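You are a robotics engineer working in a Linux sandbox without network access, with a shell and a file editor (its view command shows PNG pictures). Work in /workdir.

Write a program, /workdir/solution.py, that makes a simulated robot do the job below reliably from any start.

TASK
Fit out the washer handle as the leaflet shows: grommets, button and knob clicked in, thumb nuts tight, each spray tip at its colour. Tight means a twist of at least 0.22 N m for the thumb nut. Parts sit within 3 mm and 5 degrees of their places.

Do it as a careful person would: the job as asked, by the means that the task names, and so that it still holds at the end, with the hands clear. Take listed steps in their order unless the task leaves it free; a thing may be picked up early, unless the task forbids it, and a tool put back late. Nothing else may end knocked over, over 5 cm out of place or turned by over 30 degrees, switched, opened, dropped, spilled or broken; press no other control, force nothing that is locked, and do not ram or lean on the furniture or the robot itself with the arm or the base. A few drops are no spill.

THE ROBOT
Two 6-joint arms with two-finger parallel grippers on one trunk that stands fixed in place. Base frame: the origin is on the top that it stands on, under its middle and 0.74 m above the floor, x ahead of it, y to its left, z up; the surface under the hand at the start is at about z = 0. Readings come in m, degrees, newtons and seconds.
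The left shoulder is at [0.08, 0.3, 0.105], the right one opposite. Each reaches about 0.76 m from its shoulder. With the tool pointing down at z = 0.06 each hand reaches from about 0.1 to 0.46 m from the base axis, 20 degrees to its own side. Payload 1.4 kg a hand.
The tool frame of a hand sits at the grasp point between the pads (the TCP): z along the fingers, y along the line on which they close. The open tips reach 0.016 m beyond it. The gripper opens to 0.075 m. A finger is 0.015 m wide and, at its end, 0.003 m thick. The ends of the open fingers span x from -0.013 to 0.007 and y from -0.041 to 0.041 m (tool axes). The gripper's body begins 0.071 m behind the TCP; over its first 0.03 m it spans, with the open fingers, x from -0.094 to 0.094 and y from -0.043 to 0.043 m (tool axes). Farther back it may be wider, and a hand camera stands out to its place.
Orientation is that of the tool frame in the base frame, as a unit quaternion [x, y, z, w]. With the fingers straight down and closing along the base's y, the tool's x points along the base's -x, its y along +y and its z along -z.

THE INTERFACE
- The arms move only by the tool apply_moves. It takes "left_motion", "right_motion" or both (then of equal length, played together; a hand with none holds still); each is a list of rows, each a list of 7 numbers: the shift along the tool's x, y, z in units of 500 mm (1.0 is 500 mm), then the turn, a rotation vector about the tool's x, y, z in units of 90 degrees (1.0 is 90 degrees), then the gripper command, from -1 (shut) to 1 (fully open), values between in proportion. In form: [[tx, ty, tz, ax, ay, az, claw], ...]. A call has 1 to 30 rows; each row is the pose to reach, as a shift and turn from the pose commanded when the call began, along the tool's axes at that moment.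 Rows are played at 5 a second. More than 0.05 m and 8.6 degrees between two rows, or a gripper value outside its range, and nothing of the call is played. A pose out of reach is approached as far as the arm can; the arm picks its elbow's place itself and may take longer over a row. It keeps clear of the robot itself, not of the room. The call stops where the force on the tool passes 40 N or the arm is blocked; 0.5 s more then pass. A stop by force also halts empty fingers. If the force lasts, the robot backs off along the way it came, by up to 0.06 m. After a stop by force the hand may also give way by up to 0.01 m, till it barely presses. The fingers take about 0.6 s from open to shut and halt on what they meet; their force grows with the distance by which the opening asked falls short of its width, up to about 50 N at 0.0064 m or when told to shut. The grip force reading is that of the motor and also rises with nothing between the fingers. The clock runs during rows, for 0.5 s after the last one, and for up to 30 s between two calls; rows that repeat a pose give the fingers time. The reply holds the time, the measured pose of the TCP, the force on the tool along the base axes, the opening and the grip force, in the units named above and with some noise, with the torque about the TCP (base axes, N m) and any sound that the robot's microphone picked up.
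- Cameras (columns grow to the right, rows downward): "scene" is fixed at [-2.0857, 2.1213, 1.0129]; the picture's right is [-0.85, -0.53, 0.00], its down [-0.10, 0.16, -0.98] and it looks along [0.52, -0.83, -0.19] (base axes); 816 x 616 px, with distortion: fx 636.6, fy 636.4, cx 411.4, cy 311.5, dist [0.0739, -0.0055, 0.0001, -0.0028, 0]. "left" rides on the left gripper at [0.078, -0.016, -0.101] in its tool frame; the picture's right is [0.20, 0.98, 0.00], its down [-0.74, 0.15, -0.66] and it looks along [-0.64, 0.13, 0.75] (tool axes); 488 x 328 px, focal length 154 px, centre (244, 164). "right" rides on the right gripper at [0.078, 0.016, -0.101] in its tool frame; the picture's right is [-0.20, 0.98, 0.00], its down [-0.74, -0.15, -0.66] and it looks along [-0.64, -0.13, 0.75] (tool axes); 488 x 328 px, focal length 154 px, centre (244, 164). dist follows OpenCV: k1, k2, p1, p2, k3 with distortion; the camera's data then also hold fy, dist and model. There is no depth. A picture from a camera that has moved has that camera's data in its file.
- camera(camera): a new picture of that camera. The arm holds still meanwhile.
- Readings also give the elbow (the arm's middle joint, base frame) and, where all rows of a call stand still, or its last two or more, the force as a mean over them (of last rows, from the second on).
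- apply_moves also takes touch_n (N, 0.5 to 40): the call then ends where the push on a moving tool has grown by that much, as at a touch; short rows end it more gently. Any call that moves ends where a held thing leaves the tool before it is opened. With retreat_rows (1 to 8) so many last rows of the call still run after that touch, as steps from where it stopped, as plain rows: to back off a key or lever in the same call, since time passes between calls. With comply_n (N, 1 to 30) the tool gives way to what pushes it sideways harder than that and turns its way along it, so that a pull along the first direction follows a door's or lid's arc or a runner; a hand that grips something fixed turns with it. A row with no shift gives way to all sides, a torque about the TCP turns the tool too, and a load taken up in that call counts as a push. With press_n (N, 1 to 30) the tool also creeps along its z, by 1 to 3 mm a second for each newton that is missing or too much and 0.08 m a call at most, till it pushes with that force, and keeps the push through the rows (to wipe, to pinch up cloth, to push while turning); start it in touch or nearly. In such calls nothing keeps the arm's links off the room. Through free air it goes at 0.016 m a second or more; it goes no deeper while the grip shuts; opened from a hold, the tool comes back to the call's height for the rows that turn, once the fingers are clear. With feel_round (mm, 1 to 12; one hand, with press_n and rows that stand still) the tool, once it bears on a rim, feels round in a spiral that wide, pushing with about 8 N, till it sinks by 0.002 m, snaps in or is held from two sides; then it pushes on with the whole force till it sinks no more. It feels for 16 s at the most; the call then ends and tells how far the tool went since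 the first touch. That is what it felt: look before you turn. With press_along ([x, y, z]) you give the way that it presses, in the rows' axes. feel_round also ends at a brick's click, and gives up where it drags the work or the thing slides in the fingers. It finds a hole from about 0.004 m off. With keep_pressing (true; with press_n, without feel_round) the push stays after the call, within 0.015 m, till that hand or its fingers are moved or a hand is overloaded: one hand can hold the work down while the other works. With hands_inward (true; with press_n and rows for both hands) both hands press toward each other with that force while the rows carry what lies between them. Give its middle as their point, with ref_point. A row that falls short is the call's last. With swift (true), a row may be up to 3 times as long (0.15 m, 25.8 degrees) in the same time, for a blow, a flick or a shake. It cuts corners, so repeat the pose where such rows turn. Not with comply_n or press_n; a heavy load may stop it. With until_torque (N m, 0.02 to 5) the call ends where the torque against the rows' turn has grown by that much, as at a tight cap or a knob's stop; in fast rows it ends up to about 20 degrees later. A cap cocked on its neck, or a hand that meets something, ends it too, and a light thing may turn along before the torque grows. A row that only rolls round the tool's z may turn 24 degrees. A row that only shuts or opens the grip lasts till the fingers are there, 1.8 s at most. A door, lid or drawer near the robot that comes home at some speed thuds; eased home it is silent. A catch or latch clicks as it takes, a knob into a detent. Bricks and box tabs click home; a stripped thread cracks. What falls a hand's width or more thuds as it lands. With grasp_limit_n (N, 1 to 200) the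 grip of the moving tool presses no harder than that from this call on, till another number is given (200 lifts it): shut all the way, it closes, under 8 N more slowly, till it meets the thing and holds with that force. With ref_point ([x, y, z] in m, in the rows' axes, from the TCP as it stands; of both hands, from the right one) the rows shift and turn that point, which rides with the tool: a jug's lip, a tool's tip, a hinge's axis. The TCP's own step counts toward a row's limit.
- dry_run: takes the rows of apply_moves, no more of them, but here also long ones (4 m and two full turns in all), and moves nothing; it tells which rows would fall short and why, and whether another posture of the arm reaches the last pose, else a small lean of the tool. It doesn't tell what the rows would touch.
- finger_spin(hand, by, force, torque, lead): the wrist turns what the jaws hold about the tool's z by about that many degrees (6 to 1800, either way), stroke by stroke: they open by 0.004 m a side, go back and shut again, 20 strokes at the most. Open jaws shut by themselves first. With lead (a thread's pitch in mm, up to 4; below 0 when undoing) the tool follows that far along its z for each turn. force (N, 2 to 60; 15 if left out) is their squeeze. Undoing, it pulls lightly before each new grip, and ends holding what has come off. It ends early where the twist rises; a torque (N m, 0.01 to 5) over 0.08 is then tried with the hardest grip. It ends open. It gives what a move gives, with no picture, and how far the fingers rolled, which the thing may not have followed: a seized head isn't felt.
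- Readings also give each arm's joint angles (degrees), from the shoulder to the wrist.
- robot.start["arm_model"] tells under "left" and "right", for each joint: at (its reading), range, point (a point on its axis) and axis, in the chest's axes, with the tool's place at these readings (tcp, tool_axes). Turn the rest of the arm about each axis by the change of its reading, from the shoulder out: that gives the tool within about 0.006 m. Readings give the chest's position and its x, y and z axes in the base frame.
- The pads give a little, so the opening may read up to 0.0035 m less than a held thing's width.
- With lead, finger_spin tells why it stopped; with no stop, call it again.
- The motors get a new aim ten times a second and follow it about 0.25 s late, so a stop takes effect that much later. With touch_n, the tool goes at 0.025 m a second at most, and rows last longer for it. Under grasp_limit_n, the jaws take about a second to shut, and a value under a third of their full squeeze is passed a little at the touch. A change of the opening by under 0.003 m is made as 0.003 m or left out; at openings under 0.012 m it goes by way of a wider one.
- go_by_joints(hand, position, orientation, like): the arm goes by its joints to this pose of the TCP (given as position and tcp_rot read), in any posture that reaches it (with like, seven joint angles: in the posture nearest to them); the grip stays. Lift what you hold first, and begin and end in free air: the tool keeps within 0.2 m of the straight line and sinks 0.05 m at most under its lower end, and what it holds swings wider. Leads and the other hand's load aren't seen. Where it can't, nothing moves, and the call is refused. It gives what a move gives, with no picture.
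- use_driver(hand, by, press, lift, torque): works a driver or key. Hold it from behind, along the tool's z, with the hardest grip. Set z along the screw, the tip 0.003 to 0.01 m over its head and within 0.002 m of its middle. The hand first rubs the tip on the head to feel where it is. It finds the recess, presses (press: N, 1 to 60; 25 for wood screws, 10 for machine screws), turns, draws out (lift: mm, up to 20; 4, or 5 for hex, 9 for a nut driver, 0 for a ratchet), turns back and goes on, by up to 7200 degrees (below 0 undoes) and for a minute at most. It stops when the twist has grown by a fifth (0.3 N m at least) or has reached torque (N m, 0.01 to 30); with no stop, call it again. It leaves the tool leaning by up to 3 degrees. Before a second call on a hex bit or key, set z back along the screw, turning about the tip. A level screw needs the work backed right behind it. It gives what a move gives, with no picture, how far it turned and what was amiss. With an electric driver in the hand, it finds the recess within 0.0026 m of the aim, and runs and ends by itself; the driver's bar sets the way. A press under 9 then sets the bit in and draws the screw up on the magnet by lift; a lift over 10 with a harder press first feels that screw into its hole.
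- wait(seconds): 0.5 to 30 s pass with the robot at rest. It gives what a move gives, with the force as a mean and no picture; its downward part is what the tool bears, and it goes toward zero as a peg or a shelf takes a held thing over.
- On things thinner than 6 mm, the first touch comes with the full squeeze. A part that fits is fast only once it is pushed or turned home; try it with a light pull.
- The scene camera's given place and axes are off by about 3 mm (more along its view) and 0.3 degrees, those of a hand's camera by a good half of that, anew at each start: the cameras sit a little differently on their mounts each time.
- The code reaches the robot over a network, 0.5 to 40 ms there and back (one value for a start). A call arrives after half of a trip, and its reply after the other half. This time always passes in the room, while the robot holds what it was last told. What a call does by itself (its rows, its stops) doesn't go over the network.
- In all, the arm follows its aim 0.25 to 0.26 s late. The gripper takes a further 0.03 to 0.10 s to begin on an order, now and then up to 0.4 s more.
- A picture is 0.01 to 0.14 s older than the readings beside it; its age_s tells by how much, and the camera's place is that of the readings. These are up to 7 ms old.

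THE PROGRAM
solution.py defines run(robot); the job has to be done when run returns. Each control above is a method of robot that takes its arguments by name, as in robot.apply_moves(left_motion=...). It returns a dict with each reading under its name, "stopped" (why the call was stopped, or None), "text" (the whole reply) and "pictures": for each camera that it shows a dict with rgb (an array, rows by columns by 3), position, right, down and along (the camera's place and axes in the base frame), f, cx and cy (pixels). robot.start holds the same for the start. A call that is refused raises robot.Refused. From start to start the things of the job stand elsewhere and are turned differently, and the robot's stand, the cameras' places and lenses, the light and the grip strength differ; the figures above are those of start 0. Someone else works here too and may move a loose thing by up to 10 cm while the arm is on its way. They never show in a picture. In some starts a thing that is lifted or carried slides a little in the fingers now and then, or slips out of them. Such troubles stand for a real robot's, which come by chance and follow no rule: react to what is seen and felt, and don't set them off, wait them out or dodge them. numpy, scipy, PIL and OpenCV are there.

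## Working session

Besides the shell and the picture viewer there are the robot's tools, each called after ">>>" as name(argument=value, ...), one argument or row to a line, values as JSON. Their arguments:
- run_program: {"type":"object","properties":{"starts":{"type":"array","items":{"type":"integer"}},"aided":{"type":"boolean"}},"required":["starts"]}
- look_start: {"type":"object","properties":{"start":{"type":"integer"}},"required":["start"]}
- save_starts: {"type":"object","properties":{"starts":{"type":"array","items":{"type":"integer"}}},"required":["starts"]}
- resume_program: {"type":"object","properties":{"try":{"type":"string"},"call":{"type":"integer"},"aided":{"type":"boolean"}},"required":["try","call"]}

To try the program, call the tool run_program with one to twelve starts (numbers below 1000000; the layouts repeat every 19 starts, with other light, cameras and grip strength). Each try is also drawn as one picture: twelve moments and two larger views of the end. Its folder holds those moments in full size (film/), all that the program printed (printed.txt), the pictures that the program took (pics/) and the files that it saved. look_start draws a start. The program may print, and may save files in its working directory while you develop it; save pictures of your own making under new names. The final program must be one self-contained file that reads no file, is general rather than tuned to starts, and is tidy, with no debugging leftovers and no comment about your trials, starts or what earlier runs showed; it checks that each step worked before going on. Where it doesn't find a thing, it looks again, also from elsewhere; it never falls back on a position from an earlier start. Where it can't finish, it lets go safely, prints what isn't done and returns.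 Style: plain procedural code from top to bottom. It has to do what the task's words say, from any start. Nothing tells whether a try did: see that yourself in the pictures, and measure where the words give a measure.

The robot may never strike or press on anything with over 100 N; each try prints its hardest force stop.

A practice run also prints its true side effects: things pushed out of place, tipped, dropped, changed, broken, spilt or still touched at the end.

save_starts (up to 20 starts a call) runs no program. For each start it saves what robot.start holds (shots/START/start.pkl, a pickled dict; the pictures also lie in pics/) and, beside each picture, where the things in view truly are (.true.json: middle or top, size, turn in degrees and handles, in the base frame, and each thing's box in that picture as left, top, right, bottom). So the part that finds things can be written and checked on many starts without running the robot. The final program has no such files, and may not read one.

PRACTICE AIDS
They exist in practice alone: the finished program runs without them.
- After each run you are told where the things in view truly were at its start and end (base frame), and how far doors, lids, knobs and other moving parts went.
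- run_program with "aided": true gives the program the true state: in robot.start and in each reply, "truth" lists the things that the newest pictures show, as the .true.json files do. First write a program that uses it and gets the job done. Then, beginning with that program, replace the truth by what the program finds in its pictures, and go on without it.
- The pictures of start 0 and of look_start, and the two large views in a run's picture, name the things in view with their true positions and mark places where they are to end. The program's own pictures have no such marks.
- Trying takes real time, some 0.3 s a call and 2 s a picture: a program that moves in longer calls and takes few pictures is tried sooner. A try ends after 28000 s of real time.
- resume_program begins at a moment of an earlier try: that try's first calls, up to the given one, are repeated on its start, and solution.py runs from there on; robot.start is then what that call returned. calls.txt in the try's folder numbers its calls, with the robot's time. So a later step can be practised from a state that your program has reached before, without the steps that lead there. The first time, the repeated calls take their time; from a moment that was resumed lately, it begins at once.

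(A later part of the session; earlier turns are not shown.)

```bash
cd /workdir; cat src/p3_start.py src/p4_parts.py
```

```text
# ---------------------------------------------------------------- the hand's shape and the room round it

# A finger from its tip up: height in the tool frame, its far edge and its thickness.
FINGER = np.array([(0.016, -0.006, 0.003), (0.011, -0.011, 0.0036), (0.004, -0.017, 0.0048), (-0.004, -0.022, 0.006),
                   (-0.013, -0.028, 0.0075), (-0.026, -0.042, 0.013), (-0.04, -0.06, 0.019), (-0.05, -0.098, 0.024),
                   (-0.07, -0.098, 0.024)])
FINGER_NEAR, FINGER_END = 0.0075, 0.016
FINGER_OUTLINES = [(-1, [(0.0075, 0.0129, -0.0287), (0.0075, 0.0072, -0.0138), (0.0075, 0.0036, 0.0112)]),
                   (-1, [(0.0075, 0.0030, 0.0127), (0.0075, 0.0007, 0.0131)]),
                   (-1, [(0.0031, 0, 0.0154), (-0.0103, 0, 0.0115), (-0.0163, 0, 0.0046), (-0.0246, 0, -0.0121)]),
                   (1, [(-0.0178, 0, 0.0022), (-0.0064, 0, 0.0141), (0.0009, 0, 0.0165)]),
                   (1, [(0.0075, -0.0008, 0.0126), (0.0075, 0.0018, 0.0138)]),
                   (1, [(0.0075, 0.0033, 0.0109), (0.0075, 0.0059, -0.0112), (0.0075, 0.0101, -0.0232)])]
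# The room that the robot itself keeps free round an arm's foot, from the middle of that foot.
ARM_FOOT = [box(-0.045, 0.045, -0.105, 0.105, 0, 0.06), drum(0.052, 0, 0.1)]


def finger_edges(side, width):
    edges = []
    for sign, outline in FINGER_OUTLINES:
        points = ((np.array(outline) + [-0.0002, width / 2, -0.0005]) * [1, sign * side, 1])[::-side]
        edges += [segment(a, b, 0.003 if len(outline) > 2 else 0.0007) for a, b in zip(points, points[1:])]
    return with_contrast(np.vstack(edges), (-1, -1, -1))


def free_of_hand(arm, width):
    """Which pixels of the hand's camera look past the hand."""
    camera = Record(pose=camera_mount(arm), f=job.focal, centre=(np.array(job.picture_size[::-1]) - 1) / 2)
    pieces = [list(itertools.product((-0.094, 0.008), (-0.05, 0.05), (-0.066, -0.1))),
              list(itertools.product((-0.075, -0.012), (-0.034, 0.034), (-0.1, -0.13))),
              list(itertools.product((-0.098, 0.008), (-0.025, 0.025), (-0.056, -0.07)))]
    for sign, k in itertools.product((-1, 1), range(len(FINGER) - 1)):
        pieces.append([(x, sign * (width / 2 + y), z) for z, far, thick in FINGER[k:k + 2]
                       for x in (far, FINGER_NEAR) for y in (0, thick)])
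    hand = np.zeros(job.picture_size, np.uint8)
    for piece in pieces:
        cv2.fillConvexPoly(hand, cv2.convexHull(np.rint(project(camera, np.array(piece))[0]).astype(np.int32)), 1)
    hand[:1] = hand[-1:] = hand[:, :1] = hand[:, -1:] = 1
    return cv2.dilate(hand, np.ones((5, 5), np.uint8)) == 0


@functools.lru_cache(64)
def hand_balls(side, width):
    """Balls (x, y, z, radius) that cover the hand, in the tool frame."""
    balls = []
    for sign, (z, far, thick) in itertools.product((-1, 1), FINGER):
        for x in np.linspace(far, FINGER_NEAR, 2 + int((FINGER_NEAR - far) / (0.006 + thick))):
            balls += [(x, sign * (width / 2 + y), z, 0) for y in (0, thick)]
    balls += [(x, y, -0.078, 0.016) for x in (-0.08, -0.044, -0.008) for y in (-0.03, 0, 0.03)]
    balls += [(x + 0.0042 * s, (0.0206 * s - y) * side, z, 0.003) for s in (-1, 1)
              for x, y, z in ((0.0943, 0.0193, -0.0865), (0.1097, 0.0224, -0.1045))]
    balls += [(-0.044, 0, z, 0.036) for z in (-0.11, -0.14, -0.17, -0.2)]
    return np.array(balls + [(0.088, -0.018 * side, -0.11, 0.018), (0.04, -0.01 * side, -0.115, 0.01)])


def surroundings(arm, without=None):
    """The solids that an arm has to keep clear of."""
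    other = job.right if arm is job.left else job.left
    solids = [BENCH] + FIXTURE + POSTS + BACKDROP + job.unexplored
    solids += placed([drum(0.04, 0, 0.1, x=0.06, y=0.3 * arm.side), drum(0.08, 0, 0.45, x=0.06, y=0.3 * other.side),
                      box(0.015, 0.105, 0.3 * other.side - 0.11, 0.3 * other.side + 0.11, 0, 0.06),
                      drum(0.07, 0, 0.05), drum(0.04, 0, 0.9)], base_frame(arm.model))
    for part in job.parts:
        if part.pose is not None and part is not without and part is not arm.held:
            solids += placed(part.kind.solids, part.pose)
    return solids


def gap_of(balls, radii, solids, limit=0.05):
    """The least distance, up to a limit, from each row of balls to any of the solids."""
    gaps = np.full(balls.shape[:-1], limit)
    low, high = balls - (radii + limit)[..., None], balls + (radii + limit)[..., None]
    least, most = low.reshape(-1, 3).min(0, initial=9), high.reshape(-1, 3).max(0, initial=-9)
    for solid in solids:
        middle, half = (solid.low + solid.high) / 2, (solid.high - solid.low) / 2
        if solid.pose is not None:
            middle, half = apply(solid.pose, middle), np.abs(solid.pose[:3, :3]) @ half
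        a, b = middle - half, middle + half
        if (a > most).any() or (b < least).any():
            continue
        near = (low[..., 2] < b[2]) & (low[..., 1] < b[1]) & (high[..., 1] > a[1])
        near &= (low[..., 0] < b[0]) & (high[..., 0] > a[0])
        if near.any():
            gaps[near] = np.minimum(gaps[near], distance_to(solid, balls[near]) - np.broadcast_to(radii, near.shape)[near])
    return gaps.min(-1)


def spread_over(poses, points):
    return np.einsum("nij,pj->npi", poses[:, :3, :3], points[:, :3]) + poses[:, None, :3, 3]


def own_room(arm, q, hand):
    """The room between the hand and its own arm, as the robot reckons it from the joints, and the elbow's place."""
    upper, fore, wrist = [Rotation.from_euler("ZY", np.c_[q[:, 0], q[:, 1:k].sum(1)]) for k in (2, 3, 4)]
    shoulder, upward = np.c_[0.02 * np.cos(q[:, 0]), 0.02 * np.sin(q[:, 0]), 0.105 + 0 * q[:, 0]], upper.apply(UP)
    elbow = shoulder + UPPER_ARM * upward
    poses = np.zeros((len(q), 4, 4))
    poses[:, :3, :3] = (wrist * Rotation.from_euler("XZ", q[:, 4:])).as_matrix()
    poses[:, :3, 3] = elbow + fore.apply(FOREARM) - WRIST_LINK * wrist.apply(UP)
    balls = spread_over(poses, HAND_LINK + hand[:, :3] @ FINGERS_DOWN)
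    along = np.clip(np.sum((balls - shoulder[:, None]) * upward[:, None], -1), 0, UPPER_ARM)
    gaps = (norm(balls - shoulder[:, None] - along[..., None] * upward[:, None]) - hand[:, 3]).min(1) - 0.048
    return np.minimum(gaps, gap_of(balls, hand[:, 3], ARM_FOOT, 0.001)), elbow + [0.06, 0.3 * arm.side, 0]


def room(arm, poses, width, solids, load=None, limit=0.03, tips=0.0):
    """The room that the hand, its load and the arm's links have in each of the tool poses.

    The fingers' ends may come nearer to what lies under them, by the length given as tips.
    """
    hand = hand_balls(arm.side, width)
    count = len(hand)
    if load is not None:
        hand = np.vstack([hand, np.c_[load, np.zeros(len(load))]])
    own, elbow = own_room(arm, np.nan_to_num(rough_joints(arm, poses)), hand)
    balls, elbow = spread_over(poses, hand), apply(base_frame(arm.model), elbow)
    forearm = elbow[:, None] + np.linspace(0, 0.9, 7)[:, None] * (balls[:, count - 3] - elbow)[:, None]
    balls[:, :count, 2] += tips * np.clip((hand[:count, 2] + 0.03) / 0.03, 0, 1)
    gaps = gap_of(np.hstack([balls, forearm]), np.r_[hand[:, 3], [0.035] * 7], solids, limit)
    return np.minimum(gaps, np.where(own > 0, limit, own))


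def load_of(arm):
    return None if arm.held is None else apply(arm.grip, arm.held.kind.skin)


# ---------------------------------------------------------------- going from place to place


def raised(q, rise, draw=0.0):
    """Joint angles with the wrist higher and drawn in, the tool leaning only where it has to."""
    x, _, z = rot_y(q[1]) @ [0, 0, UPPER_ARM] + rot_y(q[1] + q[2]) @ FOREARM + [-draw, 0, rise]
    a, b = UPPER_ARM, norm(FOREARM)
    x = min(x, np.sqrt(max(max(a + b - 0.012, np.hypot(x + draw, z - rise)) ** 2 - z * z, 0.01)))
    d = min(np.hypot(x, z), a + b - 1e-4)
    q1 = np.arctan2(x, z) - np.arccos((a * a + d * d - b * b) / (2 * a * d))
    q2 = np.pi - np.arccos((a * a + b * b - d * d) / (2 * a * b)) - np.arctan2(FOREARM[0], FOREARM[2])
    return np.clip([q[0], q1, q2, q[1] + q[2] + q[3] - q1 - q2, q[4], q[5]], JOINT_LOW, JOINT_HIGH)


def poses_of(arm, path):
    return np.array([arm.fix @ true_chain(arm, q, 0.0)[2] for q in path])


def joint_line(arm, a, b):
    step = step_between(*poses_of(arm, [a, b]))
    count = int(max(norm(step[:3]) / 0.04, np.abs(b - a).max() / (7 * DEG), norm(step[3:]) / (7 * DEG))) + 1
    return [a + (b - a) * (k + 1) / count for k in range(count)]


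def lifting(q, rise):
    return [raised(q, h) for h in (0.008, 0.018, 0.032, 0.055, 0.085, 0.12) if h < rise - 0.005] + [raised(q, rise)]


def travel(arm, goal, width=None, margin=0.02):
    """Go to a pose over whatever stands in the way: straight up, across and straight down."""
    end = joints_for(arm, goal)
    if joint_room(end) < -2 * DEG:
        return False
    if arm.calls > 50:
        anchor(arm)
    end, solids, best = np.clip(end, JOINT_LOW, JOINT_HIGH), surroundings(arm), (-1.0, None)
    heights = [tool_pose(arm)[2, 3], goal[2, 3]]
    widest = arm.width if width is None else max(width, arm.width)
    for draw, height in itertools.product((0, 0.08), (0.0, 0.07, 0.09, 0.11, 0.13, 0.15, 0.18, 0.22)):
        up = [arm.q] + lifting(arm.q, max(height - heights[0], 0))
        down = lifting(end, max(height - heights[1], 0))[::-1] + [end]
        middle = raised((up[-1] + down[0]) / 2, 0, draw)
        across = [up[-1]] + joint_line(arm, up[-1], middle) + joint_line(arm, middle, down[0])
        gap = room(arm, poses_of(arm, across), widest, solids, load_of(arm)).min()
        if gap > best[0] + 0.002:
            best = gap, up[1:], across[1:] + down[1:]
        if gap >= margin:
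            break
    if best[0] < min(0.004, room(arm, poses_of(arm, [arm.q, end]), widest, solids).min() - 0.002):
        return False
    aims, count = with_friction(arm, best[1] + best[2]), len(best[1])
    if width is not None and count > 1:
        return play(arm, aims[:count]) and play(arm, aims[count:] + aims[-1:], width)
    return play(arm, aims + aims[-1:], width)


def park(arm):
    """Draw an arm back over its own side, where it is in nobody's way."""
    if not arm.parked:
        arm.parked = travel(arm, base_frame(arm.model) @ frame([0.24, 0.5 * arm.side, 0.17],
                                                               tool_axes(25 * DEG * arm.side, 12 * DEG)))


def use(arm):
    """Make way for an arm. Gives whether the other one is out of its way."""
    other = job.right if arm is job.left else job.left
    park(other)
    arm.parked = False
    return other.parked


# ---------------------------------------------------------------- choosing where to look from


def view_poses(arm, targets, count, ranges):
    """Random reachable tool poses from which the camera has one of the targets in sight."""
    random, base = job.random, base_frame(arm.model)
    aims = targets[random.integers(len(targets), size=count)]
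    bearing = aims - apply(base, [0.06, 0.3 * arm.side, 0])
    bearing = np.arctan2(bearing[:, 1], bearing[:, 0])
    angles = np.c_[bearing, random.uniform([-25, -20, -110], [25, 40, 110], (count, 3)) * DEG]
    axes = (Rotation.from_euler("ZY", angles[:, [0, 2]] * [1, -1]) * Rotation.from_euler("XZ", angles[:, [1, 3]] * [0.6, 1]))
    poses = np.tile(np.eye(4), (count, 1, 1))
    poses[:, :3, :3] = axes.as_matrix() @ FINGERS_DOWN
    rays = unit(np.c_[random.uniform([-0.9, -0.8], [0.9, -0.1], (count, 2)), np.ones(count)])
    sights = apply(arm.mount, rays * random.uniform(*ranges, (count, 1)))
    poses[:, :3, 3] = aims - np.einsum("nij,nj->ni", poses[:, :3, :3], sights)
    return poses[joint_room(rough_joints(arm, poses)) > 4 * DEG]


def sharpness(cameras, free, targets):
    """Pixels per millimetre with which each camera sees each target; zero where it doesn't."""
    local = np.einsum("nji,ntj->nti", cameras[:, :3, :3], targets - cameras[:, None, :3, 3])
    depth = np.maximum(local[..., 2], 1e-3)
    pixels = local[..., :2] / depth[..., None] * job.focal + np.array(job.picture_size[::-1]) / 2
    roomy = Record(free=cv2.erode(free.astype(np.uint8), np.ones((25, 25), np.uint8)) > 0)
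    return in_sight(roomy, pixels, depth) * job.focal / 1000 / np.sqrt(depth * norm(local))


def best_view(arms, targets, merit, ranges=(0.15, 0.3), count=1200):
    """The arm and the tool pose whose view of the targets has the most merit."""
    best = (0.0, None, None)
    for arm in arms:
        poses = view_poses(arm, targets, count, ranges)
        cameras = poses @ arm.mount
        quality = sharpness(cameras, free_of_hand(arm, arm.width), targets)
        solids, order = surroundings(arm), np.argsort(-merit(arm, poses, quality))
        for k in range(0, len(order), 40):
            batch = order[k:k + 40]
            clear = batch[room(arm, poses[batch], OPEN_WIDTH, solids, load_of(arm)) > 0.022][:8]
            for n in clear:
                quality[n, hidden(targets, cameras[n, :3, 3], FIXTURE)] = 0
            if len(clear):
                values = merit(arm, poses[clear], quality[clear]) * (1.0 if not arm.parked else 0.85)
                if values.max() > best[0]:
                    best = values.max(), arm, poses[clear[values.argmax()]]
                break
    return best


def look_from(arm, pose):
    return look(arm) if pose is not None and use(arm) and travel(arm, pose) else None


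# ---------------------------------------------------------------- getting ready


def go_unsighted(arm, position, axes):
    """Move high over the bench by the readings alone."""
    q = solve_joints(arm.side, frame(position, axes))
    if joint_room(q) > 0:
        play(arm, [raised(arm.q, max(0.15 - chain(arm.side, arm.q)[2][2, 3], 0)), q, q], 0.0)


def find_bearings(arm):
    """Find the panel with this arm's camera and calibrate the arm on it. Gives the views."""
    labels = np.array([[LABEL_X, y, PANEL_Z] for _, y in TIP_HOLES] + [[-0.09, y, PANEL_Z] for y in (-0.15, 0, 0.15)])
    other = job.right if arm is job.left else job.left
    for attempt in range(6):
        if other.sightings:
            arm.mean[:5] = arm.model[:5] = other.model[:5]
            _, _, pose = best_view([arm], labels, lambda a, poses, seen: np.minimum(seen, 0.7).sum(1), (0.22, 0.35))
            if pose is None or not use(arm) or not travel(arm, pose, 0.0):
                continue
        else:
            x, y, heading = [(0.28, 0.15, -15), (0.24, 0.25, -10), (0.24, 0.05, -25)][attempt % 3]
            go_unsighted(arm, [x - 0.04 * (attempt // 3), y * arm.side, 0.15], tool_axes(heading * DEG * arm.side, 3 * DEG))
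        views = [find_panel(arm)]
        if views[0]:
            break
    else:
        return []
    set_grip(arm, OPEN_WIDTH)

    def novelty(arm, poses, seen):
        apart = norm(rough_joints(arm, poses)[:, None] - np.array([sighting[0] for sighting in arm.sightings])).min(1)
        return np.minimum(seen, 0.9).sum(1) * np.minimum(apart / (0.5 + 0.25 * len(arm.sightings)), 1)

    for _ in range(4):
        _, _, pose = best_view([arm], labels, novelty)
        view = look_from(arm, pose)
        if view:
            sight_fingers(view)
            views.append(view)
    recalibrate(arm, views)
    return views


def begin(robot):
    """Clear the view and calibrate both arms. Gives their views, or none if the handle was not found."""
    picture = robot.start["pictures"]["left"]
    job.robot, job.random, job.focal = robot, np.random.default_rng(0), picture["f"]
    job.picture_size, job.parts = picture["rgb"].shape[:2], make_parts()
    job.heard, job.unexplored = [], [box(-0.3, 0.3, -0.6, 0.6, 0, 0.095)]
    job.board, job.shaken = np.eye(4), False
    job.left, job.right = job.arms = make_arm("left", 1), make_arm("right", -1)
    take_readings(robot.start)
    for arm in job.arms:
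        arm.aim = arm.q
        go_unsighted(arm, [0.24, 0.5 * arm.side, 0.17], tool_axes(25 * DEG * arm.side, 12 * DEG))
    job.right.parked = True
    left = find_bearings(job.left)
    right = find_bearings(job.right) if left else []
    return left + right if right else []


def survey(spots, need=1.3):
    """Look until every spot has been seen well enough. Gives the views."""
    lack, views = np.full(len(spots), need), []
    for _ in range(14):
        wanted = lack > 0.25
        if not wanted.any():
            break
        gain, arm, pose = best_view(job.arms, spots[wanted], lambda arm, poses, seen: np.minimum(
            np.minimum(seen, 0.8) * (seen > 0.42), lack[wanted]).sum(1), (0.2, 0.32))
        if gain < 0.012 * len(spots):
            break
        view = look_from(arm, pose)
        if view:
            if arm.width > 0.07 and len(arm.finger_sightings) < 8:
                sight_fingers(view)
            seen = sharpness(view.pose[None], view.free, spots)[0] * ~hidden(spots, view.pose[:3, 3], FIXTURE)
            lack -= np.minimum(seen, 0.8) * (seen > 0.42)
            views.append(view)
    return views


def spots_in(xs, ys):
    """A grid of places just over the bench, the board and the panel."""
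    spots = np.array([(x, y, 0.0) for x in np.arange(*xs, 0.03) for y in np.arange(*ys, 0.03)])
    spots[:, 2] = floor_under(spots) + 0.01
    return spots[gap_of(spots[:, None], np.zeros(1), BACKDROP) > 0]


def floor_under(points):
    """The height of the bench or the fixture under each point."""
    height = np.zeros(points.shape[:-1])
    for solid in FIXTURE:
        over = np.all((points[..., :2] > solid.low[:2]) & (points[..., :2] < solid.high[:2]), -1)
        height = np.where(over, np.maximum(height, solid.high[2]), height)
    return height
# ---------------------------------------------------------------- the parts' shapes

PAINTS = TIP_COLOURS + ["orange", "lime", "black", "grey", "brass", "steel", "hole", "other"]
RED, YELLOW, GREEN, WHITE, BLUE, ORANGE, LIME, BLACK, GREY, BRASS, STEEL, HOLE, OTHER = range(len(PAINTS))


def faced(edges, left, right, paints, sharp):
    """Edges with the normals and paints of the faces to their left and right, and whether they show as creases."""
    columns = [np.broadcast_to(column, (len(edges), np.shape(column)[-1])) for column in (left, right, paints, [sharp])]
    return np.hstack([edges] + columns)


def lathe(profile, lobes=0.0, sides=36):
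    """The edges of a turned body. The profile runs from bottom to top as (radius, height, paint above) in mm."""
    angles = np.arange(sides) * 2 * np.pi / sides
    rings = []
    for radius, height, _ in profile:
        radius = radius - lobes * (radius > 12) * (1 - np.cos(6 * angles)) / 2
        rings.append(np.c_[radius * np.cos(angles), radius * np.sin(angles), height + 0 * angles] / 1000)
    normals = [unit(cross(np.roll(a + b, -1, 0) - a - b, np.roll(b - a, -1, 0) + b - a) * 1e6)
               for a, b in zip(rings, rings[1:])]
    edges = []
    for k, (a, b) in enumerate(zip(rings, rings[1:])):
        paint = profile[k][2]
        for share in segment([0, 0, 0], [1, 0, 0], 0.0022 / norm(b - a)[0])[:, 0]:
            if abs(b - a)[0, 2] > 0.0012:
                edges.append(faced(np.c_[a + share * (b - a), unit(b - a)], np.roll(normals[k], 1, 0), normals[k],
                                   [paint, paint], 0))
        if k:
            chord = np.roll(a, -1, 0) - a
            ring = faced(np.c_[a + chord / 2, unit(chord)], normals[k], normals[k - 1], [paint, profile[k - 1][2]],
                         paint != profile[k - 1][2])
            edges.append(ring[::max(1, int(0.0022 / norm(chord).mean()))])
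    return np.vstack(edges)


def block_edges(blocks):
    """The edges of a body made of boxes, without those where two boxes join flush."""
    edges = []
    for n, block in enumerate(blocks):
        for k, i, j in itertools.product(range(3), (-1, 1), (-1, 1)):
            along, left, right = np.eye(3)[k], i * np.eye(3)[(k + 1) % 3], j * np.eye(3)[(k + 2) % 3]
            along, half = along * i * j, (block.high - block.low) / 2
            middle = block.low + half + (left + right) * half
            row = segment(middle - along * (half - 0.001), middle + along * (half - 0.001), 0.0035)
            outside = [row[:, :3] + 0.0005 * (a - b) for a, b in ((left, right), (right, left))]
            free = np.all([distance_to(other, points) > 0 for other in blocks for points in outside], 0)
            edges.append(faced(row[free], left, right, [block.paint] * 2, n < 2))
    return np.vstack(edges)


def make_kind(name, solids, edges, skin, turns):
    """A kind of part. Turns tells how often it repeats round its axis; zero for a round one."""
    volumes = [np.prod(solid.high - solid.low) for solid in solids]
    centre = np.average([(solid.low + solid.high) / 2 for solid in solids], 0, volumes)
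    faces, rests = ConvexHull(skin).equations, [UP]
    for face in faces:
        foot = centre - (face[:3] @ centre + face[3]) * face[:3]
        up = -face[:3] if turns == 1 else np.array([norm(face[:2]), 0, -face[2]])
        if (faces[:, :3] @ foot + faces[:, 3]).max() < 1e-6 and max(rest @ up for rest in rests) < np.cos(9 * DEG):
            rests.append(up)
    low, high = skin.min(0), skin.max(0)
    middle = (low + high) / 2 * ([1, 1, 1] if turns == 1 else UP)
    return Record(name=name, solids=solids, edges=edges, skin=skin, turns=turns, rests=rests, centre=centre,
                  middle=middle, height=high[2], radius=norm(skin - middle).max(), paint=solids[np.argmax(volumes)].paint)


def turned_kind(name, profile, lobes=0.0):
    steps = [(a, b) for a, b in zip(profile, profile[1:]) if b[1] - a[1] > 0.9]
    solids = [drum((a[0] + b[0] - lobes * (a[0] > 12)) / 2000, a[1] / 1000, b[1] / 1000, a[2]) for a, b in steps]
    skin = np.vstack([circle(0, 0, z / 1000, r / 1000, r * 5.2e-4)[:, :3] for r, z, paint in profile
                      if r > 2.9 and paint != HOLE])
    return make_kind(name, solids, lathe(profile, lobes), skin, 6 if lobes else 0)


def bracket_kind(name, paint, blocks):
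    """A plate with two holes, the one for the stud at its origin, and blocks (in mm) on its far end."""
    blocks = [box(*np.array(block) / 1000, paint) for block in [(-18, 64, -16, 16, 0, 7.8)] + blocks]
    edges = [block_edges(blocks)]
    for x in (0, PIN_X - STUD_X):
        edges.append(faced(circle(x, 0, blocks[0].high[2], 0.0035, 0.0018), UP, UP, [HOLE, paint], 1))
        edges.append(faced(circle(x, 0, 0, 0.0035, 0.0018), -UP, -UP, [paint, HOLE], 1))
    corners = [corner for block in blocks for corner in itertools.product(*zip(block.low, block.high))]
    return make_kind(name, blocks, np.vstack(edges), np.vstack([corners, edges[0][::5, :3]]), 1)


TIPS = [turned_kind(TIP_COLOURS[paint] + " spray tip", [
    (0, 0, BRASS), (4.6, 0, BRASS), (5.5, 1.5, BRASS), (5.5, 16, paint), (10.2, 16, paint), (10.3, 29, paint),
    (8.8, 34, paint), (2.8, 34, STEEL), (0, 34, STEEL)]) for paint in range(5)]
CLEANER = turned_kind("tip cleaner", [(0, 0, STEEL), (3, 0, STEEL), (3, 17.7, ORANGE), (7.4, 17.7, ORANGE),
                                      (7.4, 38, ORANGE), (5, 42, ORANGE), (0, 42, ORANGE)])
GROMMET = turned_kind("grommet", [(0, 0, HOLE), (6, 0, BLACK), (9.3, 0, BLACK), (9.4, 7.8, BLACK), (13.5, 7.8, BLACK),
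                                  (13.5, 15, BLACK), (6, 15, HOLE), (0, 15, HOLE)])
NUT = turned_kind("thumb nut", [(0, 0, HOLE), (3, 0, BLACK), (9.9, 0, BLACK), (9.9, 6, BLACK), (15.8, 6, BLACK),
                                (17, 7.5, BLACK), (17, 15.4, BLACK), (14.3, 18, BLACK), (0, 18, BLACK)], 2.7)
BUTTON = turned_kind("stop button", [(0, 0, BLACK), (9.8, 0, BLACK), (9.8, 10, BLACK), (13.4, 10, BLACK), (13.4, 18, BLACK),
                                     (10.8, 18, RED), (10.8, 21.5, RED), (5, 23.3, RED), (0, 23.3, RED)])
KNOB = turned_kind("soap knob", [(0, 0, HOLE), (3.3, 0, BLUE), (15, 0, BLUE), (14.9, 16, BLUE), (12.9, 18, BLUE),
                                 (0, 18, BLUE)])
HOOK = bracket_kind("hose hook", LIME, [(54.3, 64, -15.8, 15.8, 7.8, 55), (64, 84, -15.8, 15.8, 48, 55)])
HOLDER = bracket_kind("gun holder", GREY, [(52.2, 64, -21.5, 21.5, 7.8, 19), (53, 63, -21.3, -13.5, 19, 51.3),
                                           (53, 63, 13.5, 21.3, 19, 51.3)])


def outline(view, kind, pose, covers=()):
    """A part's edges as a camera would see them, with the paints to their left and right."""
    eye = apply(inverse(pose), view.pose[:3, 3])
    rays = unit(eye - kind.edges[:, :3])
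    facing = np.sum(kind.edges[:, 6:12].reshape(-1, 2, 3) * rays[:, None], -1)
    front = facing > 0
    keep = (front[:, 0] != front[:, 1]) | ((facing > 0.22).all(1) & (kind.edges[:, 14] > 0))
    edges, front, rays = kind.edges[keep], front[keep], rays[keep]
    beside = edges[:, :3] + unit(cross(rays, edges[:, 3:6])) * np.where(front[:, :1], -0.0007, 0.0007)
    nearest, behind = np.full(len(edges), np.inf), np.full(len(edges), OTHER)
    for solid in kind.solids:
        enter, leave = ray_spans(solid, beside, -rays, 0.0003)
        first = (leave > enter) & (enter < nearest)
        nearest, behind = np.where(first, enter, nearest), np.where(first, solid.paint, behind)
    paints = np.where(front, edges[:, 12:14], behind[:, None]).astype(int)
    points = apply(pose, edges[:, :3])
    keep = (nearest > -0.004) & ((paints[:, 0] != paints[:, 1]) | (edges[:, 14] > 0))
    keep &= norm(cross(rays, edges[:, 3:6])) > 0.3
    keep[keep] = ~hidden(points[keep], view.pose[:3, 3], covers, 0.0006)
    return edges[keep, :6], paints[keep]
```

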